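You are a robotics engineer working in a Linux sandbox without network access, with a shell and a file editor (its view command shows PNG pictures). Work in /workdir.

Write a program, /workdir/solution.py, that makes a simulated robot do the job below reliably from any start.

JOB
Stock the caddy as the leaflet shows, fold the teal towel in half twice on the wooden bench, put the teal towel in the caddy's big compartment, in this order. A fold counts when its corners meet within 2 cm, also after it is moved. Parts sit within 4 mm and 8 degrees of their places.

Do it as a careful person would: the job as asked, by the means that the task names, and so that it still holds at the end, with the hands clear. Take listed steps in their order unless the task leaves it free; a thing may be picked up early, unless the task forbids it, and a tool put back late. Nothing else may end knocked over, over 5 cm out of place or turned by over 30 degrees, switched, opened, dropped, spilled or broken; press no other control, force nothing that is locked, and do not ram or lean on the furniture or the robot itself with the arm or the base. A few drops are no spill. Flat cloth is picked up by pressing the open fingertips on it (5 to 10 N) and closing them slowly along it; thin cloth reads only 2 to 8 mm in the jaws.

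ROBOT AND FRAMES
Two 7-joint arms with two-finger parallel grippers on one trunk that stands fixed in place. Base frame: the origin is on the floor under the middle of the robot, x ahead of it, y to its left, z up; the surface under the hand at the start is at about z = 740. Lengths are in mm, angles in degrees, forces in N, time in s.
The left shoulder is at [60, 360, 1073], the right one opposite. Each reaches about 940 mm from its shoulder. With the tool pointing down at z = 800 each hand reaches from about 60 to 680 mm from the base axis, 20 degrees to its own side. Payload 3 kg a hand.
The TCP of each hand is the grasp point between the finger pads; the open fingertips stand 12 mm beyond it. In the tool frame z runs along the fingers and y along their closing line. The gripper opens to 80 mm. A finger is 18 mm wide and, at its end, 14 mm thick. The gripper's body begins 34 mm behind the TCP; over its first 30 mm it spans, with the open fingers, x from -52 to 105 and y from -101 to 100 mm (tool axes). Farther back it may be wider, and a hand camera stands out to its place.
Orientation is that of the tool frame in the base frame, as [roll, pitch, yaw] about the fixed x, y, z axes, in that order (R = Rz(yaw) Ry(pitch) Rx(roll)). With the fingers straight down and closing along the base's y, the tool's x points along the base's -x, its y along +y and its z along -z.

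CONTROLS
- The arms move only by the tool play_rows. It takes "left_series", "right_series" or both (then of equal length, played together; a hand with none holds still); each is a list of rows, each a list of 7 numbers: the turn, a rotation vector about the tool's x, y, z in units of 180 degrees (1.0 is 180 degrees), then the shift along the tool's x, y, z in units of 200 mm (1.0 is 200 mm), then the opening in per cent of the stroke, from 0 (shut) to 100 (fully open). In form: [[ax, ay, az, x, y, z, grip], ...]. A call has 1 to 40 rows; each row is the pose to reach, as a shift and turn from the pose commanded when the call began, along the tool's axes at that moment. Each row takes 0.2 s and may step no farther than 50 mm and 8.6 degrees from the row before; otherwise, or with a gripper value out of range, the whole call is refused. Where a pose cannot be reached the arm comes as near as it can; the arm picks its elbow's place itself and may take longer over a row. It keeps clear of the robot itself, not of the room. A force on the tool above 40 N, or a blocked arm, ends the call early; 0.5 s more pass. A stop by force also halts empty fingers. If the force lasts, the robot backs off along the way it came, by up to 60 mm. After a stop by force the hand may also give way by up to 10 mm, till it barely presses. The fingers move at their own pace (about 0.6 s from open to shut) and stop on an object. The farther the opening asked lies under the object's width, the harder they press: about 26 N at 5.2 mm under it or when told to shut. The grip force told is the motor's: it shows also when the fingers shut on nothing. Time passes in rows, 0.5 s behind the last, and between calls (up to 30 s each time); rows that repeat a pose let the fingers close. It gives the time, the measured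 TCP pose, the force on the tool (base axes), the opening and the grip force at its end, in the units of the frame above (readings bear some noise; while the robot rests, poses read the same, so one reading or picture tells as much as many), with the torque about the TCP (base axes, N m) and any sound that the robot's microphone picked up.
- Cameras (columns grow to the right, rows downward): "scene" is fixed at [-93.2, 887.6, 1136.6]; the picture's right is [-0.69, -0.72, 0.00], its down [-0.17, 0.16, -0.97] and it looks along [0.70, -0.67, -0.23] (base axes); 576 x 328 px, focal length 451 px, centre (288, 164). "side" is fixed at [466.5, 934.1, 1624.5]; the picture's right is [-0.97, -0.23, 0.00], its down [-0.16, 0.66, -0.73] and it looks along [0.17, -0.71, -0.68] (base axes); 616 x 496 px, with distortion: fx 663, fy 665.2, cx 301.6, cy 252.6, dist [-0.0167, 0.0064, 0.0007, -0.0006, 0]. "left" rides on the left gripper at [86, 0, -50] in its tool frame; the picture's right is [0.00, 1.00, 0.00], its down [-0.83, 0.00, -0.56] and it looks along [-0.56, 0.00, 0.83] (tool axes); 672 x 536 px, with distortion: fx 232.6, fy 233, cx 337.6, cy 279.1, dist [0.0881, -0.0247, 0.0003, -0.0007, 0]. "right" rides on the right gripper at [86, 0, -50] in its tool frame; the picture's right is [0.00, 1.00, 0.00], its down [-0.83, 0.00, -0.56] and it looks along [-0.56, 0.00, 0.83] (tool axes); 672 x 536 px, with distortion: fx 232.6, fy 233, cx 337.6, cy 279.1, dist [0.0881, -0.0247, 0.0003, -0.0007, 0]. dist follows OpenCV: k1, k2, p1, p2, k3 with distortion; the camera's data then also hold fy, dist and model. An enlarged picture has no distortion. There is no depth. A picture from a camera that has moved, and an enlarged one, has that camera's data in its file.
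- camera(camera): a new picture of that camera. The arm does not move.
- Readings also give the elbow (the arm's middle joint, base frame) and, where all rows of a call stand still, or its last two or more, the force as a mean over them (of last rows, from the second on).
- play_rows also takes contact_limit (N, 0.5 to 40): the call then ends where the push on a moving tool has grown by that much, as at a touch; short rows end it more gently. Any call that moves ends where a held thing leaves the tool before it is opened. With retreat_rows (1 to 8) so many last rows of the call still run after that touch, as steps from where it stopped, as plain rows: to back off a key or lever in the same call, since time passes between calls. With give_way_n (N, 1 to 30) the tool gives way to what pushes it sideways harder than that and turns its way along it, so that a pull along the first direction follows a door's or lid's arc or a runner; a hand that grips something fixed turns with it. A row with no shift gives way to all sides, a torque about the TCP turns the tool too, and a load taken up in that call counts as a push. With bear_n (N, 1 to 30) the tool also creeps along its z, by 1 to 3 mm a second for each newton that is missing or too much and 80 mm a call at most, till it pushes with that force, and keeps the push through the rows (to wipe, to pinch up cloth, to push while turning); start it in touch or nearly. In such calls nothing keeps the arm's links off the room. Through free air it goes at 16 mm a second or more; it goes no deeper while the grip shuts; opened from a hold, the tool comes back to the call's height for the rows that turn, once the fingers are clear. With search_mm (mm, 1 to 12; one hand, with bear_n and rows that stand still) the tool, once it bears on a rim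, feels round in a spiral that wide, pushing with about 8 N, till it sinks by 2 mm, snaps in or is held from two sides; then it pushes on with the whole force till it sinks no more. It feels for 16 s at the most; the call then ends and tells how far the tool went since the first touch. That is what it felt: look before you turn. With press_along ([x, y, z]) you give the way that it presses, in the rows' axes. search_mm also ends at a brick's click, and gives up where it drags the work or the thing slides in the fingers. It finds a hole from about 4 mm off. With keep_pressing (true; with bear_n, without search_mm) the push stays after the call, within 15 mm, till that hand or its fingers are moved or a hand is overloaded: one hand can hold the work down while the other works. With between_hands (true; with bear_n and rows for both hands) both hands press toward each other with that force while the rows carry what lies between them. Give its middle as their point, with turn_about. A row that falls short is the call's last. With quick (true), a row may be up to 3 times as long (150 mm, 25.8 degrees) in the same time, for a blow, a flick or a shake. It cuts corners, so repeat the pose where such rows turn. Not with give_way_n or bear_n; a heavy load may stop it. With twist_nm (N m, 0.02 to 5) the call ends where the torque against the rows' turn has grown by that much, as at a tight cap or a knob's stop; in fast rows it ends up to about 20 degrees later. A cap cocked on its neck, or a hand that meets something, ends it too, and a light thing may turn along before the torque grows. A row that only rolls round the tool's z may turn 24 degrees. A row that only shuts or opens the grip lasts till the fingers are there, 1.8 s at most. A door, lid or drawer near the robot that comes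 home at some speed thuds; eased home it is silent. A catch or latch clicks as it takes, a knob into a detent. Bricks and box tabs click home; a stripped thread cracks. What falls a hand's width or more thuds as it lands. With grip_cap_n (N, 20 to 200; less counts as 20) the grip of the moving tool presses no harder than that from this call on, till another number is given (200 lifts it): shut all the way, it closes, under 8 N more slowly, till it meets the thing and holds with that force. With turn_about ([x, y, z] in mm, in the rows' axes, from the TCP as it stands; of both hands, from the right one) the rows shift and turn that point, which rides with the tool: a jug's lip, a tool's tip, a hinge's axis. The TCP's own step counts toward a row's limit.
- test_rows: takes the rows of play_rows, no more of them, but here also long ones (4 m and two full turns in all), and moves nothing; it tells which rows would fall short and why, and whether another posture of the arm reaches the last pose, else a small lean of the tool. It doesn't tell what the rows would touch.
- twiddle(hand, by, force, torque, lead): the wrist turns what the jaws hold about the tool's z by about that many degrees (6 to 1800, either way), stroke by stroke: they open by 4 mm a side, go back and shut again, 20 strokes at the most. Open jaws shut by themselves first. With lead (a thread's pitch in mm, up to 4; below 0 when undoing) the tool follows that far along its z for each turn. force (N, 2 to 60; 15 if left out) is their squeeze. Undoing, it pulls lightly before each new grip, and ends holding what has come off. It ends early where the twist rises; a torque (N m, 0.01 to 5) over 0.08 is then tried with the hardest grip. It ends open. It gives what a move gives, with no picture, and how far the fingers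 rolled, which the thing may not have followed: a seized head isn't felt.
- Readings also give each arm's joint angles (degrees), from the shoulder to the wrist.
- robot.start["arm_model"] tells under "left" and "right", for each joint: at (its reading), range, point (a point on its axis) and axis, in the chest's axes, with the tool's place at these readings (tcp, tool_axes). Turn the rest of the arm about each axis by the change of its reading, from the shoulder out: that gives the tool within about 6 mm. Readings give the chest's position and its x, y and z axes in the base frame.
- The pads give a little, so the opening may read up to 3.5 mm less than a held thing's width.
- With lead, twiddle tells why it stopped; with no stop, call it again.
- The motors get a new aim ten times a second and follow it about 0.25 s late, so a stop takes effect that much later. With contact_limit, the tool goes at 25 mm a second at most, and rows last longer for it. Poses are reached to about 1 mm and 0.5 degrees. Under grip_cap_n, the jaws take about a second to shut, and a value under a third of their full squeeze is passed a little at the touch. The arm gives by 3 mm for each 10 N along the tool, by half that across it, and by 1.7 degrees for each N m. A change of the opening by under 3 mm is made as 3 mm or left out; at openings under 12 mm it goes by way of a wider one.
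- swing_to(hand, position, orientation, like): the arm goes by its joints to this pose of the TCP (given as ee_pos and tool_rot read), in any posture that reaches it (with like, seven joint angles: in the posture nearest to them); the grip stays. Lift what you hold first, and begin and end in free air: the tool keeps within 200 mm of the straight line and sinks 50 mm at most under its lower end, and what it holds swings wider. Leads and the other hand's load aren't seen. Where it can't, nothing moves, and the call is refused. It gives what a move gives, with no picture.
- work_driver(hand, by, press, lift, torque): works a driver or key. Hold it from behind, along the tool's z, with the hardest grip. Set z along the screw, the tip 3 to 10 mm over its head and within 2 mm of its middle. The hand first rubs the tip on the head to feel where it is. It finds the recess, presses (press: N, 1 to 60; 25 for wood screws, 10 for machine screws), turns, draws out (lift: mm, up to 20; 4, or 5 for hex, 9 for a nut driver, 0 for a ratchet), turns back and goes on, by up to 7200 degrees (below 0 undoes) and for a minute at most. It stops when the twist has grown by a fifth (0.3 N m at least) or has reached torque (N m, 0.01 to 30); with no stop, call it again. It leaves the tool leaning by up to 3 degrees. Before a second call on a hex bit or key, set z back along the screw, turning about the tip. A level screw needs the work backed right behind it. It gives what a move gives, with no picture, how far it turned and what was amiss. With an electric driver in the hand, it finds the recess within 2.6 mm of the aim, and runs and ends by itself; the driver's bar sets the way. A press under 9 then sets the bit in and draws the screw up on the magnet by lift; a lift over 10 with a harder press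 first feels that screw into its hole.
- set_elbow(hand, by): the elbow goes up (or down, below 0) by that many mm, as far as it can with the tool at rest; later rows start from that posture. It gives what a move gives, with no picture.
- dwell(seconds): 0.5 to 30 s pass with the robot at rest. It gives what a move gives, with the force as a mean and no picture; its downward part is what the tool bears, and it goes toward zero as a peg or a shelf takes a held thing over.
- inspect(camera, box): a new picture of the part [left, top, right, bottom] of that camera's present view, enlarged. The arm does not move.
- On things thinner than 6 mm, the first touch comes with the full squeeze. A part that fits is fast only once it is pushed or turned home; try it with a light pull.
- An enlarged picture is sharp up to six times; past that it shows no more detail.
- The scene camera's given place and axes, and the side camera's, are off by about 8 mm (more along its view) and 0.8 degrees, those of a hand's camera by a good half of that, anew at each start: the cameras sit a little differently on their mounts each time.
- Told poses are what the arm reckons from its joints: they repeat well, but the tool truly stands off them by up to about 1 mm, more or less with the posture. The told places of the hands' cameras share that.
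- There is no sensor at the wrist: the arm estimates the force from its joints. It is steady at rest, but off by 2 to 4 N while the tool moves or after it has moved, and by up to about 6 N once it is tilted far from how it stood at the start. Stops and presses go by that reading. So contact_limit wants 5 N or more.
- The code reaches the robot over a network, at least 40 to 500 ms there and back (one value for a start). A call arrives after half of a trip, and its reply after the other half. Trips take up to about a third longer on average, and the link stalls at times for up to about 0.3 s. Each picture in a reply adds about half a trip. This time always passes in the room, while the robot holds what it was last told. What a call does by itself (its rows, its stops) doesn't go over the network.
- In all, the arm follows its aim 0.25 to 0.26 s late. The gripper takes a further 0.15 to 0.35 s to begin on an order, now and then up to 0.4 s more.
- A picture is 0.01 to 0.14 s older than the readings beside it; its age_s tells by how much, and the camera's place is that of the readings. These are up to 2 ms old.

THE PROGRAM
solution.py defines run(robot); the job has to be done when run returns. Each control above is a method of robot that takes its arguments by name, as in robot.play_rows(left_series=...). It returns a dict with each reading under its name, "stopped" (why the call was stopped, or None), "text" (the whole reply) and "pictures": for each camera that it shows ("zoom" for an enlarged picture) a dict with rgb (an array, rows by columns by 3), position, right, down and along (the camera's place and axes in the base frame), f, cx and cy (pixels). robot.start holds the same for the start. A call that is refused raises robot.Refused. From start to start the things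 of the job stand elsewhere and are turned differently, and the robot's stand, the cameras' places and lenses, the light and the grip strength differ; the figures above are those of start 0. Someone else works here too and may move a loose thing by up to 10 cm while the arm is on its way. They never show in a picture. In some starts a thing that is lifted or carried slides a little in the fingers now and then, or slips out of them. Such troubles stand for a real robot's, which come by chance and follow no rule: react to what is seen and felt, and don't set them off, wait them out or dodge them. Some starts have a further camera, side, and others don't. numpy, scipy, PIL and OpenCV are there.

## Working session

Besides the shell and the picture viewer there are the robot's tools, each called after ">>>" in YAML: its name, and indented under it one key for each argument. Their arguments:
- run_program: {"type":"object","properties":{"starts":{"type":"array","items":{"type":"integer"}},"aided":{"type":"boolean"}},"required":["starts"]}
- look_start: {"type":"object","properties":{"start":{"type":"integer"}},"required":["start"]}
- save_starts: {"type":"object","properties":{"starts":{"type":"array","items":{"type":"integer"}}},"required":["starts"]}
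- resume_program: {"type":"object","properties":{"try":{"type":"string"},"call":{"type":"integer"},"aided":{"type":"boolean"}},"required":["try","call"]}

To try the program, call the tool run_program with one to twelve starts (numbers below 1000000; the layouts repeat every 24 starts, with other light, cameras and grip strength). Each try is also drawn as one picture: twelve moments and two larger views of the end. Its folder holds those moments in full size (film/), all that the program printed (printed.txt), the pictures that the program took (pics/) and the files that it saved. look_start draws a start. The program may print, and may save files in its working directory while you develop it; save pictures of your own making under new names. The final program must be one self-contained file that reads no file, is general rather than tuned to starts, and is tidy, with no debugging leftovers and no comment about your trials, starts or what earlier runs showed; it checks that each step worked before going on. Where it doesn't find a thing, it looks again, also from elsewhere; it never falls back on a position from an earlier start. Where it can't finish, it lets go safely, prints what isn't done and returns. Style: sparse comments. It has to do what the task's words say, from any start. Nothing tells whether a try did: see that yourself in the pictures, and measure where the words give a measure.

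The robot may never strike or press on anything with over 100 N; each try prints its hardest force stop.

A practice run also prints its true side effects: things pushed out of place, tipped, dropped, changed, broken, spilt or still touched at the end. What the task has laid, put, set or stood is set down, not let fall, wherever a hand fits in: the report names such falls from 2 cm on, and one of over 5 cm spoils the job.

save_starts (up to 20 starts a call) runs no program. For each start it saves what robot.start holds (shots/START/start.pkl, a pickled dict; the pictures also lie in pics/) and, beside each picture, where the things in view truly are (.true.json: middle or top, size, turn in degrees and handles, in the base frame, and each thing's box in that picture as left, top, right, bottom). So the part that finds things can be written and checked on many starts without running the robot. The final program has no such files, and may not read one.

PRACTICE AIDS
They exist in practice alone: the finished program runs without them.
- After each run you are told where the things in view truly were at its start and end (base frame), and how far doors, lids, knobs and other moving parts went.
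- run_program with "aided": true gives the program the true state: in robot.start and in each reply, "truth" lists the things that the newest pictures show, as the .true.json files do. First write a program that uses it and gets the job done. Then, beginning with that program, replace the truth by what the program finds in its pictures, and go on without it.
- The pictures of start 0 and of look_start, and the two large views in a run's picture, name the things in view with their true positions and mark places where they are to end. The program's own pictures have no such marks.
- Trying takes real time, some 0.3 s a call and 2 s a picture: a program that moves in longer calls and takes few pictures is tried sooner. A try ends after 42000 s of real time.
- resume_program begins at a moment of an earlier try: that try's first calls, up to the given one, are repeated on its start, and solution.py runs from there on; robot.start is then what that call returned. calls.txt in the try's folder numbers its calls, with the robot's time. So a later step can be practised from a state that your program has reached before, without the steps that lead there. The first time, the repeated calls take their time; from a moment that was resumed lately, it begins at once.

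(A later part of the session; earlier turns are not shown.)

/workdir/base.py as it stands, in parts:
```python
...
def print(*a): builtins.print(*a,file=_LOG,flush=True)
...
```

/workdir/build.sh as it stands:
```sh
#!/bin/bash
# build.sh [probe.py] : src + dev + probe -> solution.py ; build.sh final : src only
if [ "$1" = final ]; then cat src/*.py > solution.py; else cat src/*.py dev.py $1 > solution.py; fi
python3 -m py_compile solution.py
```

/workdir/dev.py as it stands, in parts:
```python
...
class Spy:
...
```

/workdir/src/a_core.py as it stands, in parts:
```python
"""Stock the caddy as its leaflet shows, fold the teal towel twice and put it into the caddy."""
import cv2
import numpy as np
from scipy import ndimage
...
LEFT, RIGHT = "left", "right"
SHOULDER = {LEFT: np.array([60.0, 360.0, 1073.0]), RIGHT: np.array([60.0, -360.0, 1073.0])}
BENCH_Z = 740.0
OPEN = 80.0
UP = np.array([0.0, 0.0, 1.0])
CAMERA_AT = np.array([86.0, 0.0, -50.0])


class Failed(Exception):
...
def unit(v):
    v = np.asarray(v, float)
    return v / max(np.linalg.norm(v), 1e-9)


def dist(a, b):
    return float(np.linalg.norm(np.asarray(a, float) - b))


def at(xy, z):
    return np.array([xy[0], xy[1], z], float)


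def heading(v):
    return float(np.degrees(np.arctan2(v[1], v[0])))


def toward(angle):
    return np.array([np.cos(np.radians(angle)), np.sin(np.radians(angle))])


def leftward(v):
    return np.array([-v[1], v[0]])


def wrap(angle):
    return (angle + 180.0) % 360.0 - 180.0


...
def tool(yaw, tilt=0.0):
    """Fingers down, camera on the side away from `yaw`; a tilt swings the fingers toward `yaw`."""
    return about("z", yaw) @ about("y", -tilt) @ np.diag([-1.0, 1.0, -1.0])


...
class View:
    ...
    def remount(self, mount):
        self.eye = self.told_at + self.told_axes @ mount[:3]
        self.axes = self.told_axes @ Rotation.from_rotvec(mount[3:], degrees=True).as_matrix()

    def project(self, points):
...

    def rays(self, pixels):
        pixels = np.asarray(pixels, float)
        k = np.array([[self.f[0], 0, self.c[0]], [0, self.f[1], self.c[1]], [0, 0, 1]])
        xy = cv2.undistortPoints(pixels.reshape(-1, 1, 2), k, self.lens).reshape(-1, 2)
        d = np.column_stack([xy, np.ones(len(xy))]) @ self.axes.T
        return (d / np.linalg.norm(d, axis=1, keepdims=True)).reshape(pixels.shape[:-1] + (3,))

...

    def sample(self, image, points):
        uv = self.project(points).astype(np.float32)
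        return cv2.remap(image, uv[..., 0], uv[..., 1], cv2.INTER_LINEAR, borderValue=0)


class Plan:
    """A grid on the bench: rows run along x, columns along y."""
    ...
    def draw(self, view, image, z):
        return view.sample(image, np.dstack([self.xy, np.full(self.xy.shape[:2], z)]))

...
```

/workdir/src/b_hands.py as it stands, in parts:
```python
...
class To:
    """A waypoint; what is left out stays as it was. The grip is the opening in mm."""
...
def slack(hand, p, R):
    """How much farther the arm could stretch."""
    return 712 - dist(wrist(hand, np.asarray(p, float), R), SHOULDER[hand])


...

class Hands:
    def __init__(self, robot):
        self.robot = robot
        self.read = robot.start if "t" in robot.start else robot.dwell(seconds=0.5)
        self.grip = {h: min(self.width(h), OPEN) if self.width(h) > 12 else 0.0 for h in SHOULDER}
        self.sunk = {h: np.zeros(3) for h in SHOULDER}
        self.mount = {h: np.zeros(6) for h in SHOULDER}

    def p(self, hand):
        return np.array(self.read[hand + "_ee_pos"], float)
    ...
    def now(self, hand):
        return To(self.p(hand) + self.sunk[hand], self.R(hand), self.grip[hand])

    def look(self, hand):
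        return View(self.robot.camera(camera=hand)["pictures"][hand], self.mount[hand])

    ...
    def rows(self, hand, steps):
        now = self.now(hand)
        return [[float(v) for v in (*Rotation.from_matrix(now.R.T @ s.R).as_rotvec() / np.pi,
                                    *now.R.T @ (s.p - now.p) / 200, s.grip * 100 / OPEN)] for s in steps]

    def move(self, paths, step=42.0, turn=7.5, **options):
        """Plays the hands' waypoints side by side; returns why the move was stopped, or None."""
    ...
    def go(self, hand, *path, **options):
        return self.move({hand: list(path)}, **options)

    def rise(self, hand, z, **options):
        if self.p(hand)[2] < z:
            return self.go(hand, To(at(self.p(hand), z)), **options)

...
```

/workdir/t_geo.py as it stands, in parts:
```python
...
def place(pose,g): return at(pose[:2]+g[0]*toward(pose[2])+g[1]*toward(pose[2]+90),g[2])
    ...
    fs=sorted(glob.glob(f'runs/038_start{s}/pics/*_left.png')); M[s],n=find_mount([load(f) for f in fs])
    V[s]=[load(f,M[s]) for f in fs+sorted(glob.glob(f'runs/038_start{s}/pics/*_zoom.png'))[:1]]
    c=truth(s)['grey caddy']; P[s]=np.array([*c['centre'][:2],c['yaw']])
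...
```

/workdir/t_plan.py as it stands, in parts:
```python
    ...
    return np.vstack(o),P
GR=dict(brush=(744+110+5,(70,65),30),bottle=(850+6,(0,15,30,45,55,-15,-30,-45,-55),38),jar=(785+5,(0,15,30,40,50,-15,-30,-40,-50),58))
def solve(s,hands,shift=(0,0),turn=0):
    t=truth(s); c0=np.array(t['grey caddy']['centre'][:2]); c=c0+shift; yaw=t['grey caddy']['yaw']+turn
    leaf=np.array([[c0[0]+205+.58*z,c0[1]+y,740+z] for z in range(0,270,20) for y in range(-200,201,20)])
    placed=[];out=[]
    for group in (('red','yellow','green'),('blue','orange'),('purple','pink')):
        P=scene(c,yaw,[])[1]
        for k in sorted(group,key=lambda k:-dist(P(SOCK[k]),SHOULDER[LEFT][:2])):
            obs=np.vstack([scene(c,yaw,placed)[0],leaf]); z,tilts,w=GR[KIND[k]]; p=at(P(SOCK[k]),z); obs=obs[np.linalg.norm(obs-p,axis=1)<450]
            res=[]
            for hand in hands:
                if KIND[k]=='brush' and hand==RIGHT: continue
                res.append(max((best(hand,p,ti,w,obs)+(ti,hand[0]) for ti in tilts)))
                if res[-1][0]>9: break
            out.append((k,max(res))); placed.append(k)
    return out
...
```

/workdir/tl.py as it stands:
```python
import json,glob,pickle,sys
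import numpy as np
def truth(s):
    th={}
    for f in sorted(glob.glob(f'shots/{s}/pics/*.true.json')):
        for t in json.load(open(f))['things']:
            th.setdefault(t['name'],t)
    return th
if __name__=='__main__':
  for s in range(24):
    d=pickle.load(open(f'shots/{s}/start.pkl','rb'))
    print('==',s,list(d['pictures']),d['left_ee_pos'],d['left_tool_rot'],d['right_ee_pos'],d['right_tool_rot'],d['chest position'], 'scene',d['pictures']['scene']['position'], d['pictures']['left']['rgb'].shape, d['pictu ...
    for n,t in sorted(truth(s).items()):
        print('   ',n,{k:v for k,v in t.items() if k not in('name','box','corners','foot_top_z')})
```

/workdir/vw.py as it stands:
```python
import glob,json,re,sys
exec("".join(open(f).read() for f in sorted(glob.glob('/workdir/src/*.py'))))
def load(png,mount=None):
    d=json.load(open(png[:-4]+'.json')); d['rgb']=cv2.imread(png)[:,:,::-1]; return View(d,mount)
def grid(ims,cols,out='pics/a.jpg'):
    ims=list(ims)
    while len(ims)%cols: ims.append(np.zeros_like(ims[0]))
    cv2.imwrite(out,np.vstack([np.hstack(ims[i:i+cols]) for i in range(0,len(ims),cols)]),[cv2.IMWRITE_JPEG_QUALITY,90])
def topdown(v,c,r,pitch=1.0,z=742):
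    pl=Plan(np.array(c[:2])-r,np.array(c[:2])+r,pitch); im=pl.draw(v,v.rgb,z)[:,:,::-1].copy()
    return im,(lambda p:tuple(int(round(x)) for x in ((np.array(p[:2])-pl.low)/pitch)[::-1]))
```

```bash
cd /workdir && sed -i "s/for k in sorted(group,key=lambda k:-dist(P(SOCK\[k\]),SHOULDER\[LEFT\]\[:2\])):/for k in (group if dist(P(SOCK[group[0]]),SHOULDER[LEFT][:2])>dist(P(SOCK[group[-1]]),SHOULDER[LEFT][:2]) else group[::-1]):/; s/(70,65),30)/(70,),27)/" t_plan.py && cat > t_plan2.py <<'EOF'
from t_plan import *
f=lambda o:' | '.join('%s %s r%d s%d y%d t%d'%(k[:2],b[5],b[1],b[2],b[3],b[4]) for k,b in o if b[0]<8 or b[5]=='r')
for s in range(24):
    o=solve(s,(LEFT,))
    if min(b[0] for k,b in o)>=8: continue
    print(s,'L    ',f(o))
    print('   LR-38',f(solve(s,(LEFT,RIGHT),(-38,0))))
    r=[(min(b[0] for k,b in o),sh,tu,o) for sh in((-38,0),(-30,24)) for tu in(-22,0,22) for o in[solve(s,(LEFT,),sh,tu)]]
    m=max(r,key=lambda x:x[0]); print('   Lbest',round(m[0]),m[1],m[2],f(m[3]),flush=True)
EOF
time python3 t_plan2.py
```

```text
1 L     ye l r6 s24 y30 t70 | bl l r12 s3 y-20 t55
   LR-38 ye l r6 s58 y30 t70
   Lbest 9 (-38, 0) 22 
2 L     or l r6 s5 y20 t55 | pu l r7 s60 y-20 t40
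   LR-38 
   Lbest 9 (-30, 24) 0 
5 L     ye l r7 s58 y-30 t70 | bl l r0 s-8 y-10 t55
   LR-38 ye l r7 s88 y-30 t70 | bl r r10 s34 y20 t15
   Lbest 7 (-38, 0) 22 ye l r6 s72 y20 t70
7 L     pi l r0 s-1 y-130 t-50 | pu l r6 s47 y170 t-15
   LR-38 
   Lbest 9 (-38, 0) -22 
9 L     ye l r6 s25 y10 t70 | gr l r5 s19 y40 t70
   LR-38 
   Lbest 9 (-38, 0) 0 
10 L     pu l r6 s11 y-120 t-50
   LR-38 pu r r7 s67 y-180 t-40
   Lbest 10 (-30, 24) -22 
12 L     bl l r2 s9 y120 t-55
   LR-38 
   Lbest 11 (-30, 24) 0 
14 L     or l r7 s6 y-140 t-55
   LR-38 
   Lbest 9 (-30, 24) -22 
15 L     bl l r0 s10 y-180 t-45
   LR-38 bl r r38 s71 y120 t30
   Lbest 11 (-38, 0) -22 
16 L     pi l r-5 s-12 y-160 t-40 | pu l r0 s4 y50 t30
   LR-38 pi r r18 s97 y-180 t-50 | pu r r7 s61 y30 t40
   Lbest 8 (-30, 24) -22 pu l r7 s12 y-120 t-40
17 L     ye l r6 s13 y10 t70 | gr l r5 s12 y10 t70 | bl l r10 s11 y-10 t55 | or l r10 s13 y-170 t-55
   LR-38 
   Lbest 11 (-38, 0) 0 
18 L     bl l r0 s21 y-30 t30
   LR-38 
   Lbest 10 (-38, 0) -22 
19 L     ye l r7 s106 y-40 t70 | bl l r3 s4 y130 t-55
   LR-38 
   Lbest 10 (-30, 24) -22 
20 L     ye l r6 s94 y20 t70
   LR-38 ye l r5 s114 y0 t70
   Lbest 10 (-30, 24) 22 
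21 L     ye l r7 s77 y-30 t70 | bl l r0 s5 y-180 t-55
   LR-38 ye l r7 s108 y-30 t70 | bl r r11 s39 y20 t15
   Lbest 7 (-30, 24) 0 ye l r7 s114 y-30 t70 | bl l r10 s11 y-50 t55
real	0m50.379s
user	0m50.461s
sys	0m0.072s
```

```bash
cd /workdir
cat > t_hue.py <<'EOF'
exec(open('vw.py').read())
from tl import truth
import pickle
from t_geo import place
G,M,P=pickle.load(open('geo.pkl','rb'))
def hsv(v,pts):
    a=cv2.cvtColor(v.sample(v.rgb,np.array(pts)[None]),cv2.COLOR_RGB2HSV_FULL)[0].astype(float)*[360/256,1,1]; a[:,0]=np.where(a[:,0]>300,a[:,0]-360,a[:,0]); return np.percentile(a,[10,50,90],axis=0).T.round().astype(int).tolist()
for k in G:
    for s in M:
        v=load(f'runs/038_start{s}/pics/'+sorted(__import__('os').path.basename(f) for f in glob.glob(f'runs/038_start{s}/pics/*_left.png'))[-2],M[s]); c=place(P[s],G[k]); r=(G[k][3]+G[k][4])/2+.5
        print(k,s,hsv(v,[c+at(r*toward(a),0) for a in range(0,360,10)]),end='  ')
        v=load(sorted(glob.glob(f'runs/038_start{s}/pics/*_left.png'))[-1],M[s]); n=[n for n in truth(s) if n.startswith(k)][0]; c=np.array(truth(s)[n]['centre'],float)
        pts=[c+[x,y,0] for x in range(-60,20,5) for y in(-3,0,3)] if 'brush' in n else [c+[0,y,z] for z in(-55,-50,-45,-40,-35,20,23) for y in(-10,0,10)] if 'bottle' in n else [c+[x,y,24] for x in(-10,0,10) for y in(-10,0,10)]
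        print(hsv(v,pts))
for s in M:
    v=load(sorted(glob.glob(f'runs/038_start{s}/pics/*_left.png'))[-1],M[s]); c=truth(s)['red brush']['centre']
    print('wood',hsv(v,[[c[0]+x,c[1]+y,740] for x in range(-80,150,7) for y in range(90,140,7)]))
EOF
python3 t_hue.py
```

```text
blue 0 [[221, 222, 229], [118, 152, 164], [190, 207, 222]]  [[211, 214, 215], [100, 116, 130], [128, 144, 194]]
blue 9 [[222, 224, 226], [135, 156, 163], [165, 183, 202]]  [[210, 211, 212], [93, 106, 117], [135, 157, 190]]
blue 15 [[224, 225, 226], [142, 152, 162], [174, 189, 204]]  [[212, 212, 214], [80, 100, 119], [99, 118, 168]]
blue 20 [[221, 223, 226], [130, 154, 166], [208, 219, 231]]  [[211, 214, 215], [102, 113, 126], [138, 157, 221]]
red 0 [[-3, -3, -1], [144, 152, 161], [196, 215, 219]]  [[-1, -1, -1], [166, 176, 186], [200, 233, 238]]
red 9 [[-1, 0, 0], [150, 159, 168], [192, 203, 210]]  [[0, 0, 1], [177, 184, 194], [212, 239, 247]]
red 15 [[0, 0, 1], [163, 167, 173], [192, 206, 214]]  [[0, 0, 1], [179, 189, 199], [182, 220, 230]]
red 20 [[-1, -1, 0], [146, 153, 160], [227, 234, 247]]  [[-1, -1, 0], [161, 177, 185], [250, 252, 255]]
yellow 0 [[49, 52, 52], [132, 145, 154], [220, 242, 246]]  [[48, 52, 55], [145, 160, 199], [223, 246, 248]]
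yellow 9 [[46, 48, 50], [138, 154, 168], [228, 238, 247]]  [[46, 51, 55], [161, 179, 222], [236, 255, 255]]
yellow 15 [[44, 46, 52], [166, 181, 188], [242, 252, 255]]  [[44, 45, 48], [203, 214, 222], [204, 249, 255]]
yellow 20 [[50, 57, 59], [120, 134, 146], [248, 254, 255]]  [[55, 59, 60], [127, 150, 184], [253, 255, 255]]
green 0 [[134, 135, 136], [117, 125, 131], [168, 176, 190]]  [[134, 135, 135], [133, 145, 151], [173, 183, 194]]
green 9 [[128, 131, 131], [108, 115, 122], [156, 168, 184]]  [[128, 129, 131], [133, 147, 152], [167, 177, 186]]
green 15 [[123, 127, 128], [105, 116, 121], [159, 168, 187]]  [[127, 128, 129], [133, 141, 152], [148, 161, 174]]
green 20 [[132, 134, 135], [113, 124, 128], [192, 200, 212]]  [[133, 134, 135], [136, 144, 153], [188, 212, 222]]
orange 0 [[22, 24, 32], [26, 164, 170], [72, 224, 235]]  [[25, 25, 28], [132, 148, 162], [153, 172, 220]]
orange 9 [[22, 22, 24], [160, 172, 182], [222, 229, 236]]  [[25, 27, 28], [159, 181, 188], [178, 199, 241]]
orange 15 [[21, 23, 24], [185, 192, 198], [252, 255, 255]]  [[30, 35, 39], [25, 48, 70], [50, 165, 217]]
orange 20 [[24, 27, 27], [146, 154, 162], [248, 252, 254]]  [[25, 25, 28], [140, 151, 158], [181, 207, 252]]
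purple 0 [[271, 273, 276], [68, 76, 82], [154, 172, 187]]  [[271, 274, 276], [80, 81, 83], [220, 228, 232]]
purple 9 [[281, 284, 288], [56, 70, 80], [139, 154, 180]]  [[283, 284, 285], [74, 75, 76], [214, 221, 225]]
purple 15 [[288, 291, 292], [72, 74, 76], [150, 164, 184]]  [[288, 290, 290], [75, 77, 78], [189, 192, 201]]
purple 20 [[278, 280, 281], [60, 68, 76], [176, 202, 230]]  [[281, 285, 291], [63, 70, 76], [248, 255, 255]]
pink 0 [[-25, -22, -18], [44, 54, 62], [220, 238, 250]]  [[-47, -44, -42], [20, 20, 24], [248, 248, 249]]
pink 9 [[-14, -9, -7], [54, 62, 68], [203, 224, 238]]  [[-31, -24, -20], [19, 20, 27], [254, 255, 255]]
pink 15 [[-10, -8, -7], [67, 74, 80], [213, 235, 249]]  [[-14, -14, -13], [47, 49, 55], [254, 255, 255]]
pink 20 [[-27, -21, -16], [31, 46, 60], [251, 254, 255]]  [[0, 60, 204], [0, 1, 1], [254, 255, 255]]
wood [[34, 35, 37], [90, 100, 104], [186, 197, 208]]
wood [[34, 35, 37], [106, 116, 121], [184, 195, 209]]
wood [[31, 32, 34], [113, 122, 126], [177, 188, 200]]
wood [[32, 34, 35], [94, 102, 108], [218, 232, 243]]
```

```bash
cd /workdir && cat > src/d_find.py <<'EOF'


# ---------------------------------------------------------------- fitting shapes to pictures

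# hue from, hue to, saturation from, saturation to
COLOURS = dict(red=(-10, 9, 125, 255), orange=(14, 29, 130, 255), yellow=(41, 66, 105, 255),
               green=(110, 150, 70, 255), blue=(200, 240, 70, 255), purple=(258, 302, 42, 160),
               pink=(-45, -3, 28, 118))


def showing(view, colour):
    hue, saturation, value = cv2.split(cv2.cvtColor(cv2.GaussianBlur(view.rgb, (0, 0), 0.7), cv2.COLOR_RGB2HSV_FULL))
    first, last, pale, deep = COLOURS[colour]
    fits = (hue * (360 / 256) - first) % 360 <= last - first
    return (fits & (saturation >= pale) & (saturation <= deep) & (value > 45)).astype(np.float32)


def arc(middle, radius, a=(1, 0, 0), b=(0, 1, 0), half=180.0):
    t = np.radians(np.linspace(-half, half, 6 + int(radius * half / 80)))
    return middle + radius * (np.outer(np.cos(t), a) + np.outer(np.sin(t), b))


def stroke(a, b, step):
    return np.linspace(a, b, 2 + int(dist(a, b) / step))


def shift(way, step, count):
    return np.r_[np.multiply(way, step), 0, 0, 0], count


def swivel(axis, step, count):
    return np.r_[0, 0, 0, np.multiply(axis, step)], count


def seek(view, lines, pivot, moves):
    """Tries so many steps of each move either way and lays the lines on the picture's edges.

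    Returns the pivot's new place, the turn about it, and how clearly the edges stand out there."""
    points, ahead = np.vstack(lines), np.vstack([np.gradient(line, axis=0) for line in lines])
    seen = view.shows(points)
    if seen.sum() < 12:
        return pivot, np.eye(3), 0.0
    points, ahead = points[seen], ahead[seen]
    uv = view.project(points)
    along = view.project(points + 0.1 * ahead) - uv
    along /= np.maximum(np.linalg.norm(along, axis=1, keepdims=True), 1e-9)
    steps, counts = np.array([m[0] for m in moves]), [m[1] for m in moves]
    pixels_per_step = np.abs(steps[:, :3]).max() * view.f[0] / dist(pivot, view.eye)
    best, usual = np.zeros(6), None
    for scale in (1, 0.45, 0.2, 0.08):
        soft = cv2.GaussianBlur(view.rgb.astype(np.float32), (0, 0), max(0.6, 0.45 * scale * pixels_per_step))
        slopes = [cv2.Sobel(soft, cv2.CV_32F, k, 1 - k, scale=0.125) for k in (1, 0)]
        grid = np.stack(np.meshgrid(*[np.arange(-n, n + 1) for n in counts]), -1).reshape(-1, len(moves))
        tries = best + scale * grid @ steps
        turns = Rotation.from_rotvec(tries[:, 3:], degrees=True).as_matrix()
        q = view.project((points - pivot) @ turns.transpose(0, 2, 1) + (pivot + tries[:, :3])[:, None])
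        du, dv = (cv2.remap(s, q.astype(np.float32), None, cv2.INTER_LINEAR) for s in slopes)
        scores = np.sqrt(np.linalg.norm(du * along[:, 1:] - dv * along[:, :1], axis=2)).mean(1)
        k = scores.argmax()
        best, counts, usual = tries[k], [2] * len(moves), usual or np.median(scores)
    return pivot + best[:3], turns[k], float(scores[k] / max(usual, 1e-6))


# ---------------------------------------------------------------- the caddy

# along the caddy, across it, height of the top, inner and outer radius
SOCKETS = dict(red=(-45, 107.5, 784.5, 7.1, 11.5), yellow=(0, 107.5, 784.5, 7.1, 11.5),
               green=(45, 107.5, 784.5, 7.1, 11.5), blue=(-108, 107.5, 784.5, 19, 23),
               orange=(108, 107.5, 784.5, 19, 23), purple=(108, 20.5, 761, 22, 26), pink=(108, -75.5, 761, 22, 26))
WALLS = [((-143.5, -133.5), (143.5, -133.5)), ((143.5, -133.5), (143.5, 133.5)), ((143.5, 133.5), (-143.5, 133.5)),
         ((-143.5, 133.5), (-143.5, -133.5)), ((-143.5, 79), (143.5, 79)), ((73, -133.5), (73, 79))]
FLOOR_Z, WALL_Z = 744.0, 770.0


class Caddy:
    def __init__(self, xy, yaw):
        self.xy, self.yaw = np.array(xy[:2], float), float(yaw)

    def point(self, along, across, z):
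        return at(self.xy + along * toward(self.yaw) + across * toward(self.yaw + 90), z)

    def socket(self, colour):
        return self.point(*SOCKETS[colour][:3])

    def mouth(self, colour):
        return [arc(self.socket(colour), r) for r in SOCKETS[colour][3:]]

    def walls(self, aside=0.0):
        return [stroke(*[self.point(*(end + aside * leftward(unit(np.subtract(b, a)))), WALL_Z) for end in (a, b)], 11)
                for a, b in WALLS]

    def fitted(self, view, step=1.5, count=4):
        lines = [line for colour in SOCKETS for line in self.mouth(colour)] + self.walls(1.5) + self.walls(-1.5)
        moves = [shift((1, 0, 0), step, count), shift((0, 1, 0), step, count), swivel(UP, step / 2.2, count)]
        middle, turn, clarity = seek(view, lines, self.point(0, 0, WALL_Z), moves)
        return Caddy(middle, self.yaw + heading(turn[:, 0])), clarity


def spot_caddy(view):
    """Where the sockets' colours make the caddy's pattern, or None."""
    plan = Plan((350, -550), (1200, 700), 3.0)
    signs = {}
    for colour, (_, _, z, _, radius) in SOCKETS.items():
        share = cv2.GaussianBlur(plan.draw(view, showing(view, colour), z - 4), (0, 0), radius / 4)
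        signs[colour] = np.sqrt(np.maximum(share, 0))
    best = 0, None
    for yaw in range(0, 360, 3):
        offsets = {c: np.round(Caddy((0, 0), yaw).socket(c)[:2] / plan.pitch).astype(int) for c in SOCKETS}
        votes = sum(np.roll(signs[c], -offsets[c], (0, 1)) for c in SOCKETS)
        peak = np.unravel_index(votes.argmax(), votes.shape)
        if votes[peak] > best[0]:
            best = votes[peak], Caddy(plan.xy[peak], yaw)
    note("caddy votes", best[0])
    return best[1].fitted(view, 2.5, 6)[0] if best[0] > 3 else None


def find_mount(views, caddy):
    """The camera's mounting error that makes all views agree on the sockets, and what is left of their misses."""
    marks = []
    for view in views:
        rough = caddy.fitted(view, 2.5, 5)[0]
        for colour in SOCKETS:
            if view.shows(rough.socket(colour), 25):
                moves = [shift((1, 0, 0), 0.8, 5), shift((0, 1, 0), 0.8, 5)]
                middle, _, clarity = seek(view, rough.mouth(colour), rough.socket(colour), moves)
                if clarity > 1.25:
                    marks.append((view, colour, view.project(middle)))
    usual = np.array([5, 5, 5, 0.5, 0.5, 0.5])

    def misses(x):
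        for view in views:
            view.remount(x[:6] * usual)
        guess = Caddy(x[6:8], x[8])
        return np.concatenate([view.project(guess.socket(colour)) - uv for view, colour, uv in marks] + [0.2 * x[:6]])

    if len(marks) < 4 * len(views):
        return np.zeros(6), caddy, np.inf
    x = np.r_[np.zeros(6), caddy.xy, caddy.yaw]
    for scale in (3.0, 0.4):
        x = least_squares(misses, x, loss="cauchy", f_scale=scale).x
    note("marks", len(marks))
    return x[:6] * usual, Caddy(x[6:8], x[8]), float(np.percentile(np.abs(misses(x)), 75))
EOF
python3 - <<'EOF'
import re
p='/workdir/src/a_core.py'; s=open(p).read()
s=s.replace('''    def rays(self, pixels):''','''    def shows(self, points, margin=3):
        uv = self.project(points)
        ahead = (np.asarray(points) - self.eye) @ self.axes[:, 2] > 10
        return ahead & ((uv > margin) & (uv < np.array(self.rgb.shape[1::-1]) - margin)).all(-1)

    def rays(self, pixels):''')
open(p,'w').write(s)
EOF
cat > t_c2.py <<'EOF'
exec(open('vw.py').read())
from tl import truth
import pickle,time
np.set_printoptions(precision=2,suppress=True,linewidth=150)
note=lambda *a:print(*a,end=' ')
G,M,P=pickle.load(open('geo.pkl','rb'))
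for s in M:
    vs=[load(f) for f in sorted(glob.glob(f'runs/038_start{s}/pics/*_left.png'))]
    t=time.time(); c=spot_caddy(vs[3]); print(s,c.xy,c.yaw,P[s],time.time()-t)
    t=time.time(); m,c,e=find_mount(vs[1:7],c); print(m,M[s],c.xy,c.yaw,e,time.time()-t)
    for v in vs[1:7]:
        t=time.time(); k,q=c.fitted(v); print('   ',k.xy-c.xy,round(k.yaw-c.yaw,2),round(q,2),round(time.time()-t,2))
    v=load(sorted(glob.glob(f'runs/038_start{s}/pics/*_zoom.png'))[0],m)
    for i in range(6):
        a,b=WALLS[i]; n=leftward(unit(np.subtract(b,a))); n3=c.point(*n,0)-c.point(0,0,0); out=[]
        for w in (1,1.5,2):
            p,_,q=seek(v,[c.walls(w)[i],c.walls(-w)[i]],c.point(0,0,770),[shift(n3,0.5,8)]); out+=[(p-c.point(0,0,770))@n3,q]
        print('     wall',i,n,np.array(out))
EOF
python3 t_c2.py
```

```text
caddy votes 6.0983343 0 [720.83  96.62] 249.4431818181818 [ 727.48   93.19 -110.  ] 0.7610039710998535
[0. 0. 0. 0. 0. 0.] [-2.64  1.08 -1.38 -0.69  0.26 -0.43] [720.83  96.62] 249.4431818181818 inf 1.9886479377746582
    [0.3  2.06] 0.68 1.24 0.14
    [3.12 6.18] 0.85 1.25 0.15
    [0.  0.3] 0.08 1.1 0.13
    [ 0.83 -3.3 ] 0.22 1.33 0.14
    [ 2.33 -6.86] 0.44 1.75 0.13
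    [ 3.64 -0.38] 0.27 1.32 0.13
     wall 0 [-0.  1.] [3.71 2.2  3.73 1.92 3.31 1.62]
     wall 1 [-1.  0.] [ 1.23  1.39 -0.31  1.28 -0.56  1.34]
     wall 2 [-0. -1.] [-3.35  1.58 -3.67  1.36 -4.24  1.18]
     wall 3 [1. 0.] [-0.73  1.4  -1.19  1.33 -1.4   1.33]
     wall 4 [-0.  1.] [2.98 1.32 2.92 1.63 2.96 1.79]
     wall 5 [-1.  0.] [-0.37  1.43 -0.34  1.61 -0.21  1.42]
caddy votes 6.121471 9 [801.08  91.42] 250.14772727272728 [ 794.43  100.76 -109.67] 0.5612106323242188
marks 25 [ 0.41 -0.61  1.79  0.26  0.23 -0.33] [ 0.6  -0.92  1.79  0.23  0.19 -0.27] [794.68 101.4 ] 250.59770896001612 0.15825779960985642 2.0615427494049072
    [-0.18 -0.18] 0.08 1.38 0.16
    [0.55 0.12] 0.0 1.17 0.16
    [ 1.62 -0.5 ] -0.19 1.14 0.13
    [0.38 0.18] -0.05 1.4 0.13
    [ 0.3  -0.12] -0.08 1.6 0.13
    [-0.12 -0.18] 0.0 1.5 0.14
     wall 0 [-0.  1.] [0.4  1.74 0.06 1.64 3.5  1.25]
     wall 1 [-1.  0.] [-2.06  1.65 -2.34  1.81 -2.73  1.49]
     wall 2 [-0. -1.] [-4.61  2.32 -4.73  2.09 -1.72  1.47]
     wall 3 [1. 0.] [-2.4   1.57 -2.56  1.66 -3.1   1.45]
     wall 4 [-0.  1.] [2.54 1.6  2.4  2.07 2.35 1.69]
     wall 5 [-1.  0.] [-1.54  1.75 -1.54  1.92 -1.58  1.44]
caddy votes 5.7403917 15 [741.38 -79.3 ] 141.0909090909091 [739.42 -65.27 141.45] 0.6168093681335449
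[0. 0. 0. 0. 0. 0.] [ 5.29 -0.95  0.56  0.11  0.22  0.  ] [741.38 -79.3 ] 141.0909090909091 inf 1.7397072315216064
    [-2.82  4.62] 0.36 1.41 0.15
    [-7.17  4.  ] 1.0 1.25 0.18
    [0.18 0.  ] 0.0 1.15 0.17
    [2.7  7.23] 0.2 1.97 0.11
    [3.15 8.19] -1.73 2.05 0.07
    [-1.68  7.17] 0.48 1.72 0.13
     wall 0 [-0.  1.] [-4.73  3.01 -4.73  2.72 -4.14  2.46]
     wall 1 [-1.  0.] [-4.41  1.72 -4.17  1.75 -3.54  1.45]
     wall 2 [-0. -1.] [1.84 1.57 1.76 1.69 1.46 1.45]
     wall 3 [1. 0.] [0.92 1.29 0.6  1.24 0.1  1.18]
     wall 4 [-0.  1.] [-4.18  2.36 -4.55  2.33 -4.73  1.61]
     wall 5 [-1.  0.] [-3.56  1.97 -3.17  2.12 -2.73  2.21]
caddy votes 6.1540956 20 [753.58 156.43] 235.86363636363637 [ 747.93  154.22 -123.87] 0.743905782699585
[0. 0. 0. 0. 0. 0.] [-6.06 -1.04  0.88  0.25  0.13 -0.31] [753.58 156.43] 235.86363636363637 inf 1.8391499519348145
    [-1.32  1.8 ] 0.05 1.35 0.13
    [ 0.38 -4.75] 0.19 1.23 0.14
    [-0.12  0.  ] 0.0 1.14 0.13
    [-5.5   3.56] 0.08 1.47 0.13
    [-8.19  2.73] -0.37 1.93 0.14
    [-1.68  2.62] 0.14 1.43 0.13
     wall 0 [-0.  1.] [-3.44  2.1  -3.68  1.85 -4.04  1.43]
     wall 1 [-1.  0.] [-0.69  1.74 -1.1   1.75 -1.46  1.53]
     wall 2 [-0. -1.] [-2.72  1.38 -3.18  1.21 -3.44  1.17]
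     wall 3 [1. 0.] [-4.73  2.91 -2.92  2.35 -2.5   2.3 ]
     wall 4 [-0.  1.] [0.27 1.34 0.26 1.74 0.23 1.6 ]
     wall 5 [-1.  0.] [-0.1   1.58 -0.06  1.61 -0.04  1.35]
```

```bash
cd /workdir && cat > t_c3.py <<'EOF'
exec(open('vw.py').read())
import pickle
G,M,P=pickle.load(open('geo.pkl','rb'))
ims=[]
for s,k in ((15,0),(9,0),(20,0)):
    v=load(sorted(glob.glob(f'runs/038_start{s}/pics/*_zoom.png'))[0],M[s]); c=Caddy(P[s][:2],P[s][2])
    e=v.eye[:2]-c.xy; print(s,e@toward(c.yaw),e@toward(c.yaw+90),v.eye[2])
    row=[]
    for (u,w) in ((-145,-135),(145,-135),(73,-135),(73,80),(-145,80),(-145,135)):
        g=np.stack(np.meshgrid(np.arange(-13,13,.1)+u,np.arange(13,-13,-.1)+w),-1)
        Q=c.xy+g[...,:1]*toward(c.yaw)+g[...,1:]*toward(c.yaw+90)
        im=v.sample(v.rgb,np.dstack([Q,np.full(Q.shape[:2],770)]))[:,:,::-1].copy()
        for k in(30,80,130,180,230):
            im[k,::4]=(0,0,255) if k==130 else 255; im[::4,k]=(0,0,255) if k==130 else 255
        ims.append(im)
grid(ims,6)
EOF
python3 t_c3.py
```

```text
15 115.02752892852006 38.901282191453774 1042.7163202589372
9 7.670877030417697 -112.83010944261868 1040.093002234236
20 41.815904544712296 -104.43111893922661 1038.7025281607405
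```

View /workdir/pics/a.jpg

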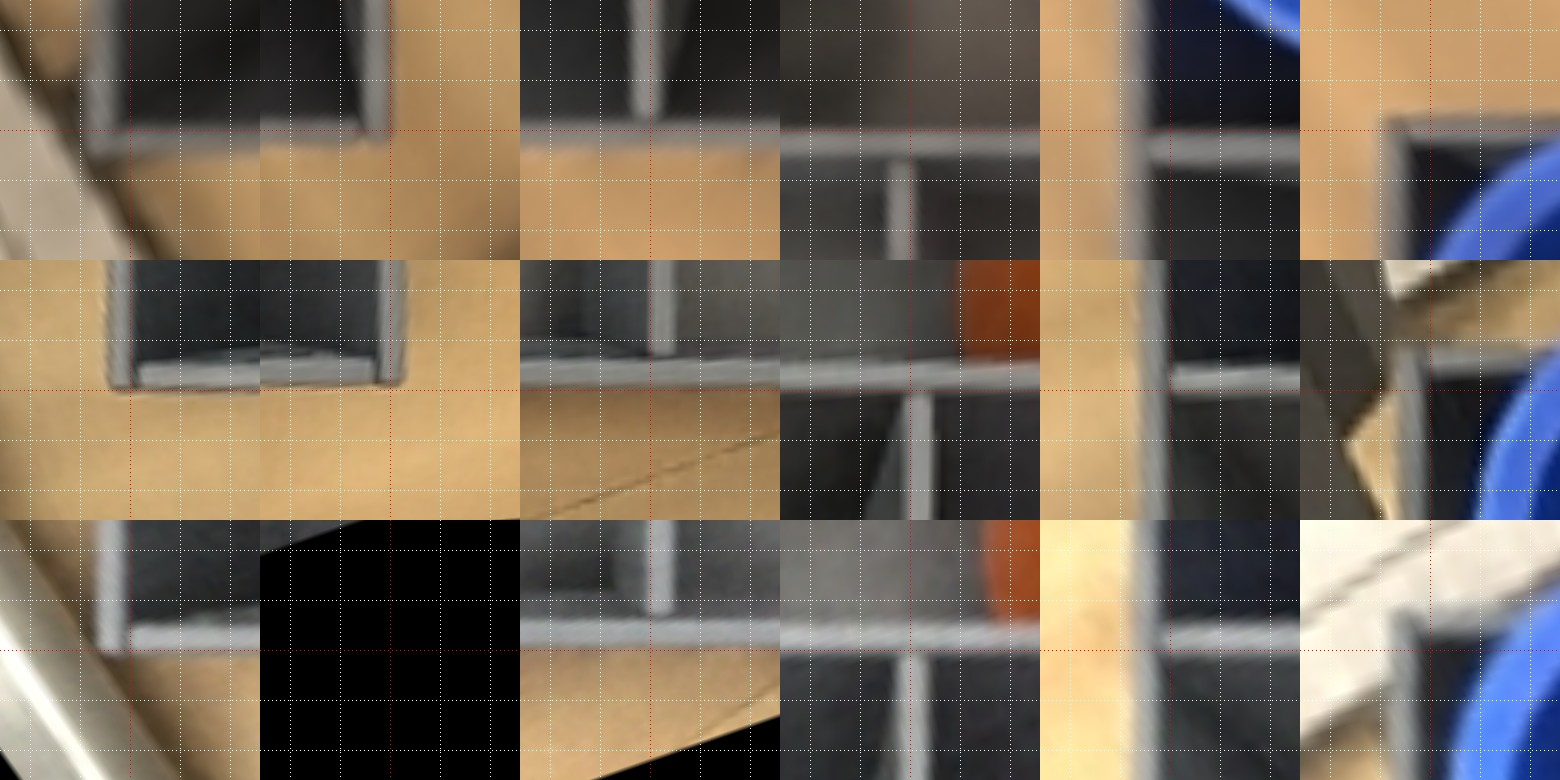

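```bash
cd /workdir && python3 - <<'EOF'
p='/workdir/src/d_find.py'; s=open(p).read()
s=s.replace("FLOOR_Z, WALL_Z = 744.0, 770.0","FLOOR_Z, WALL_Z = 744.0, 774.0")
s=s.replace("((-143.5, 79), (143.5, 79)), ((73, -133.5), (73, 79))]","((-143.5, 78), (143.5, 78)), ((74, -133.5), (74, 78))]")
old=s[s.index("    best, usual = np.zeros(6), None"):s.index("# ---------------------------------------------------------------- the caddy")]
new='''
    def scores(tries, slopes):
        turns = Rotation.from_rotvec(tries[:, 3:], degrees=True).as_matrix()
        q = view.project((points - pivot) @ turns.transpose(0, 2, 1) + (pivot + tries[:, :3])[:, None])
        du, dv = (cv2.remap(s, q.astype(np.float32), None, cv2.INTER_LINEAR) for s in slopes)
        return np.sqrt(np.linalg.norm(du * along[:, 1:] - dv * along[:, :1], axis=2)).mean(1)

    best = np.zeros(6)
    for scale in (1, 0.45, 0.2, 0.08):
        slopes = view.slopes(max(0.6, 0.4 * scale * pixels_per_step))
        grid = np.stack(np.meshgrid(*[np.arange(-n, n + 1) for n in counts]), -1).reshape(-1, len(moves))
        tries = best + scale * grid @ steps
        best, counts = tries[scores(tries, slopes).argmax()], [2] * len(moves)
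    astray = [np.r_[view.axes[:, :2] @ toward(angle) * 7, 0, 0, 0] for angle in range(0, 360, 30)]
    fit, *others = scores(best + np.array([np.zeros(6), *astray]), slopes)
    return pivot + best[:3], Rotation.from_rotvec(best[3:], degrees=True).as_matrix(), float(fit / np.median(others))


'''
s=s.replace(old,new)
open(p,'w').write(s)
p='/workdir/src/a_core.py'; s=open(p).read()
s=s.replace('''    def sample(self, image, points):''','''    def slopes(self, blur):
        soft = cv2.GaussianBlur(self.rgb.astype(np.float32), (0, 0), blur)
        return [cv2.Sobel(soft, cv2.CV_32F, k, 1 - k, scale=0.125) for k in (1, 0)]

    def sample(self, image, points):''')
open(p,'w').write(s)
EOF
sed -i 's/0,0,770/0,0,774/g' t_c2.py; python3 t_c2.py
```

```text
caddy votes 6.0983343 0 [717.8   99.12] 248.5909090909091 [ 727.48   93.19 -110.  ] 0.7575585842132568
marks 33 [-3.    0.94 -1.54 -0.71  0.3  -0.57] [-2.64  1.08 -1.38 -0.69  0.26 -0.43] [727.96  93.48] 250.3520889934562 0.24582886140545668 2.0008153915405273
    [0.  0.3] -0.08 1.4 0.14
    [-1.5  -0.94] -1.17 1.27 0.13
    [-2.48  0.38] -0.43 1.15 0.13
    [0.18 0.12] -0.14 1.48 0.14
    [0.12 0.  ] -0.05 1.6 0.13
    [0.12 0.12] 0.0 1.55 0.14
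     wall 0 [-0.  1.] [-0.06  2.26 -0.28  1.99 -0.73  1.63]
     wall 1 [-1.  0.] [ 0.06  2.51 -0.22  2.48 -0.5   2.12]
     wall 2 [-0. -1.] [ 0.13  2.19 -0.38  2.1  -0.88  1.95]
     wall 3 [1. 0.] [ 0.12  3.03 -0.16  2.83 -0.72  2.09]
     wall 4 [-0.  1.] [ 0.    3.24  0.    3.08 -0.04  2.71]
     wall 5 [-1.  0.] [0.46 1.99 0.6  1.9  0.46 1.58]
caddy votes 6.121471 9 [796.75  96.33] 250.14772727272728 [ 794.43  100.76 -109.67] 0.5900685787200928
marks 38 [ 0.63 -0.81  1.79  0.22  0.17 -0.25] [ 0.6  -0.92  1.79  0.23  0.19 -0.27] [794.68 101.3 ] 250.50972894383955 0.15346531420428278 2.182633399963379
    [ 0.   -0.18] -0.05 1.57 0.14
    [0.3  0.18] 0.0 1.35 0.19
    [ 0.67 -0.18] 0.05 1.36 0.14
    [0.55 0.12] -0.08 1.64 0.14
    [0.12 0.  ] -0.11 1.79 0.13
    [0.3  0.12] -0.08 1.82 0.13
     wall 0 [-0.  1.] [ 0.72  2.43  0.4   2.03 -0.1   1.69]
     wall 1 [-1.  0.] [-0.04  2.79 -0.27  2.72 -0.68  2.39]
     wall 2 [-0. -1.] [-0.72  2.27 -1.31  2.12 -1.5   1.99]
     wall 3 [1. 0.] [-0.13  3.48 -0.27  3.51 -0.76  2.44]
     wall 4 [-0.  1.] [0.6  4.32 0.62 4.06 0.4  3.23]
     wall 5 [-1.  0.] [0.46 2.83 0.46 2.19 0.5  1.42]
caddy votes 5.7403917 15 [738.67 -75.35] 141.125 [739.42 -65.27 141.45] 0.6204817295074463
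marks 30 [ 5.28 -1.36  0.7   0.01  0.22 -0.02] [ 5.29 -0.95  0.56  0.11  0.22  0.  ] [740.13 -65.57] 141.52262290785023 0.313211086732494 1.759009599685669
    [ 0.12 -0.3 ] 0.0 1.56 0.14
    [-0.79  0.94] -0.36 1.22 0.13
    [0.   0.25] -0.08 1.39 0.13
    [-0.3  0. ] -0.05 1.82 0.11
    [ 0.12 -0.18] -0.08 1.77 0.07
    [0. 0.] 0.08 1.76 0.16
     wall 0 [-0.  1.] [0.86 3.57 0.64 2.93 0.31 2.55]
     wall 1 [-1.  0.] [-0.04  2.3  -0.17  1.75 -0.66  1.49]
     wall 2 [-0. -1.] [-0.56  2.4  -0.9   2.26 -1.04  1.96]
     wall 3 [1. 0.] [-0.06  3.17 -0.5   2.95 -0.97  2.46]
     wall 4 [-0.  1.] [0.19 2.77 0.16 2.87 0.   2.36]
     wall 5 [-1.  0.] [0.34 3.05 0.37 3.12 0.29 2.  ]
caddy votes 6.1540956 20 [752.92 157.3 ] 236.0568181818182 [ 747.93  154.22 -123.87] 0.6941187381744385
marks 39 [-6.01 -1.47  0.77  0.17  0.11 -0.23] [-6.06 -1.04  0.88  0.25  0.13 -0.31] [748.19 154.73] 236.23023196572467 0.14748594199392073 1.895676851272583
    [ 0.3  -0.18] -0.08 1.6 0.14
    [ 0.12 -0.18] 0.05 1.36 0.13
    [0.38 0.12] 0.0 1.39 0.13
    [0.3 0. ] -0.05 1.54 0.13
    [0.12 0.12] -0.05 1.68 0.13
    [0.12 0.18] 0.0 1.74 0.13
     wall 0 [-0.  1.] [0.68 2.52 0.27 1.93 0.   1.43]
     wall 1 [-1.  0.] [ 0.1   3.02 -0.32  2.97 -0.6   2.36]
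     wall 2 [-0. -1.] [-0.81  2.17 -1.12  2.08 -1.5   1.86]
     wall 3 [1. 0.] [-0.44  2.84 -0.69  2.64 -0.88  2.2 ]
     wall 4 [-0.  1.] [0.72 3.72 0.72 3.97 0.64 3.57]
     wall 5 [-1.  0.] [0.34 3.05 0.32 3.02 0.46 2.17]
```

```bash
cd /workdir && python3 - <<'EOF'
p='/workdir/src/d_find.py'; s=open(p).read()
old=s[s.index("SOCKETS = dict("):s.index("FLOOR_Z, WALL_Z")]
new='''SOCKETS = dict(red=(-45, 107, 784.6, 7.1, 11.5), yellow=(0, 107, 784.6, 7.1, 11.5), green=(45, 107, 784.6, 7.1, 11.5),
               blue=(-108, 107, 784.6, 19, 23), orange=(108, 107, 784.6, 19, 23),
               purple=(108, 20, 761, 22, 26), pink=(108, -76, 761, 22, 26))
WALLS = [((-143.7, -133.6), (143.7, -133.6)), ((143.7, -133.6), (143.7, 133.6)), ((143.7, 133.6), (-143.7, 133.6)),
         ((-143.7, 133.6), (-143.7, -133.6)), ((-143.7, 77.8), (143.7, 77.8)), ((73.6, -133.6), (73.6, 77.8))]
'''
s=s.replace(old,new).replace("self.walls(1.5) + self.walls(-1.5)","self.walls(1.25) + self.walls(-1.25)")
s+='''

# ---------------------------------------------------------------- brushes, bottles and jars

@dataclass
class Kind:
    """A round part; heights count along its axis from the end that goes into the socket."""
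    name: str
    sides: list     # radius, from, to
    rims: list      # radius, height, facing up (1), down (-1) or neither (0)
    painted: list   # radius, from, to
    held_at: float
    width: float
    opening: float
    tilts: tuple


BRUSH = Kind("brush", [(6.25, 2, 101), (8.5, 107, 121), (10.5, 135, 148), (5, 154, 154)],
             [(6.25, 0, -1), (6.25, 102, 0), (8.5, 121, 0)], [(6.25, 4, 98)], 79, 12.5, 26, (62,))
BOTTLE = Kind("bottle", [(17.8, 2, 84), (11, 95, 106), (7.5, 107, 122)],
              [(17.8, 0, -1), (17.8, 84, 1), (11, 94, 0), (11, 106, 1), (7.5, 122, 1)],
              [(17.8, 2, 28), (16, 80, 88)], 104, 22, 40, (0, 15, 30, 42, 52, -15, -30, -42, -52))
JAR = Kind("jar", [(20.7, 2, 35), (22, 37, 48)], [(20.7, 0, -1), (22, 36, 0), (22, 48, 1)],
           [(22, 38, 48)], 41, 44, 60, (0, 15, -15, -30, -42, -52))
KINDS = dict(red=BRUSH, yellow=BRUSH, green=BRUSH, blue=BOTTLE, orange=BOTTLE, purple=JAR, pink=JAR)


class Part:
    def __init__(self, colour, foot, axis=UP):
        self.colour, self.kind = colour, KINDS[colour]
        self.foot, self.axis = np.array(foot, float), unit(axis)
        self.upright = self.axis[2] > 0.7

    def point(self, height):
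        return self.foot + height * self.axis

    def lines(self, eye):
        off = eye - self.foot
        level = off @ self.axis
        a = unit(off - level * self.axis)
        b = np.cross(self.axis, a)
        half = lambda radius: np.arccos(min(radius / max(off @ a, 1e-6), 1))
        lines = [arc(self.point(h), r, a, b, 180 if facing * (level - h) > 0 else np.degrees(half(r)) + 1)
                 for r, h, facing in self.kind.rims]
        for r, low, high in self.kind.sides:
            if high > low and off @ a > 1.3 * r:
                for side in (1, -1):
                    out = r * (a * np.cos(half(r)) + side * b * np.sin(half(r)))
                    lines.append(stroke(self.point(low) + out, self.point(high) + out, 3))
        return lines

    def fitted(self, view, moves, height):
        middle, turn, clarity = seek(view, self.lines(view.eye), self.point(height), moves)
        axis = turn @ self.axis
        return Part(self.colour, middle - height * axis, axis), clarity

    def settled(self, view, step=1.5, count=5):
        """Fitted as something that rests on a level surface."""
        moves = [shift((1, 0, 0), step, count), shift((0, 1, 0), step, count)]
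        return self.fitted(view, moves + [swivel(UP, step, 4)] * (not self.upright), self.kind.held_at)

    def paint(self, view, mask, feet):
        """For each of these places of the foot, how well the part's colour fills its shape and stops beside it."""
        sight = unit(feet.mean(0) - view.eye)
        b = unit(np.cross(self.axis, sight))
        a = np.cross(self.axis, b)
        spots = [(h, r) for r, low, high in self.kind.painted for h in np.linspace(low, high, 2 + int(high - low) // 9)]
        inner = [h * self.axis + r * (k * b + np.sqrt(1 - k * k) * a) for h, r in spots for k in (-0.7, 0, 0.7)]
        outer = [h * self.axis + (r + 5) * k * b for h, r in spots for k in (-1, 1)]
        share = lambda points: view.sample(mask, feet[:, None] + np.array(points)).mean(1)
        return share(inner) - share(outer)

    def cloud(self):
        a = unit(np.cross(self.axis, (0.6, 0.8, 0.01)))
        b = np.cross(self.axis, a)
        return np.vstack([arc(self.point(h), r, a, b)[::2] for r, low, high in self.kind.sides
                          for h in np.arange(high, low - 1, -14)])
'''
open(p,'w').write(s)
p='/workdir/src/a_core.py'; s=open(p).read()
s=s.replace('import cv2\n','from dataclasses import dataclass\n\nimport cv2\n',1)
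s=s.replace('CAMERA_AT = np.array([86.0, 0.0, -50.0])\n','CAMERA_AT = np.array([86.0, 0.0, -50.0])\nCAMERA_LOOKS = np.array([-0.56, 0.0, 0.83])\n')
open(p,'w').write(s)
p='/workdir/src/b_hands.py'; s=open(p).read()
s=s.replace('''class Hands:
''','''def bearing(hand, p):
    return heading(p[:2] - SHOULDER[hand][:2])


def yaw_and_tilt(hand, p, R):
    """The angles of `tool` for this pose, the yaw taken within the turn that the wrist has."""
    middle = bearing(hand, p) + (-45 if hand == LEFT else 45)
    yaw = middle + wrap(heading(R[:, 1]) - 90 - middle)
    return np.array([yaw, np.degrees(np.arctan2(R[:2, 2] @ toward(yaw), -R[2, 2]))])


def route(hand, start, end, height):
    """Waypoints that go up to a clear height, over (drawn in where the arm would be too short) and down."""
    a, b = (at(w.p, max(w.p[2], height)) for w in (start, end))
    first, last = (yaw_and_tilt(hand, w.p, w.R) for w in (start, end))
    spare = min(slack(hand, a, start.R), slack(hand, b, end.R))
    path = [To(a, start.R)] * int(a[2] > start.p[2] + 1)
    count = int(max(dist(a, b) / 120, np.abs(last - first).max() / 22)) + 1
    for share in np.arange(1, count) / count:
        p, R = a + (b - a) * share, tool(*first + (last - first) * share)
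        while slack(hand, p, R) < min(spare + 120 * min(share, 1 - share), 40):
            p = p - at(toward(bearing(hand, p)), 0) * 4
        path.append(To(p, R))
    return path + [To(b, end.R, end.grip)] + [end] * int(b[2] > end.p[2] + 1)


def viewpoint(hand, target, far, turn=0.0, tilt=-10.0, lowest=CLEAR_Z):
    """A pose whose camera looks at the target, more aslant where the arm is too short."""
    for lean in np.arange(tilt, 40, 5):
        R = tool(bearing(hand, target) + turn, lean)
        p = target - R @ (far * CAMERA_LOOKS + CAMERA_AT)
        p = p + R @ CAMERA_LOOKS * min(0, (lowest - p[2]) / (R[2] @ CAMERA_LOOKS))
        if slack(hand, p, R) > 25:
            break
    return To(p, R)


class Hands:
''')
s=s.replace('''    def rise(self, hand''','''    def travel(self, hand, end, height=CLEAR_Z):
        stop = self.go(hand, *route(hand, self.now(hand), end, height))
        if stop:
            raise Failed(f"the {hand} hand could not go on ({stop})")

    def rise(self, hand''')
open(p,'w').write(s)
p='/workdir/src/a_core.py'; s=open(p).read()
s=s.replace('BENCH_Z = 740.0\n','BENCH_Z = 740.0\nCLEAR_Z = 960.0\n')
open(p,'w').write(s)
EOF
cat > q15.py <<'EOF'
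DEV_TOWEL=False
def run(robot):
    robot = Spy(robot); h = Hands(robot)
    h.move({RIGHT: [To([560, -380, 1080], tool(0, -10))], LEFT: [To([600, 170, 1090], tool(0, 0))]})
    h.look(RIGHT)
    c = spot_caddy(h.look(LEFT)); note(c.xy, c.yaw)
    for hand in (RIGHT, LEFT):
        other = LEFT if hand == RIGHT else RIGHT
        h.travel(other, To([400, SHOULDER[other][1] * 1.5, 1050], tool(0)))
        views = []
        for turn, tilt, far in ((-55, -10, 280), (0, -15, 260), (55, -10, 280), (0, 15, 400)):
            h.travel(hand, viewpoint(hand, c.point(15, 25, 774), far, turn, tilt)); views.append(h.look(hand))
        h.mount[hand], c, miss = find_mount(views, c); note(hand, h.mount[hand], c.xy, c.yaw, miss * 100)
    h.travel(LEFT, viewpoint(LEFT, at(c.xy + [20, 320], 760), 370, 0, -15)); h.look(LEFT)
    t = robot.truth["red brush"]["centre"]
    for p, R in ((at(t, 860), tool(0, -28)), (at(t, 860) + [132, 36, 40], tool(0, 0)), (at(robot.truth["blue bottle"]["centre"], 920), tool(0, 42))):
        h.travel(LEFT, To(p, R, 40)); h.look(LEFT)
    path = route(LEFT, h.now(LEFT), To(at(c.socket("red"), 830), tool(bearing(LEFT, c.socket("red")), 62), 40), 1000)
    for w in path: w.grip = 40; w.R = h.R(LEFT) if w.R is None else w.R
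    r = robot.test_rows(left_series=h.rows(LEFT, path)); note({k: v for k, v in r.items() if k != "truth"})
EOF
./build.sh q15.py
```

```text
(no output)
```

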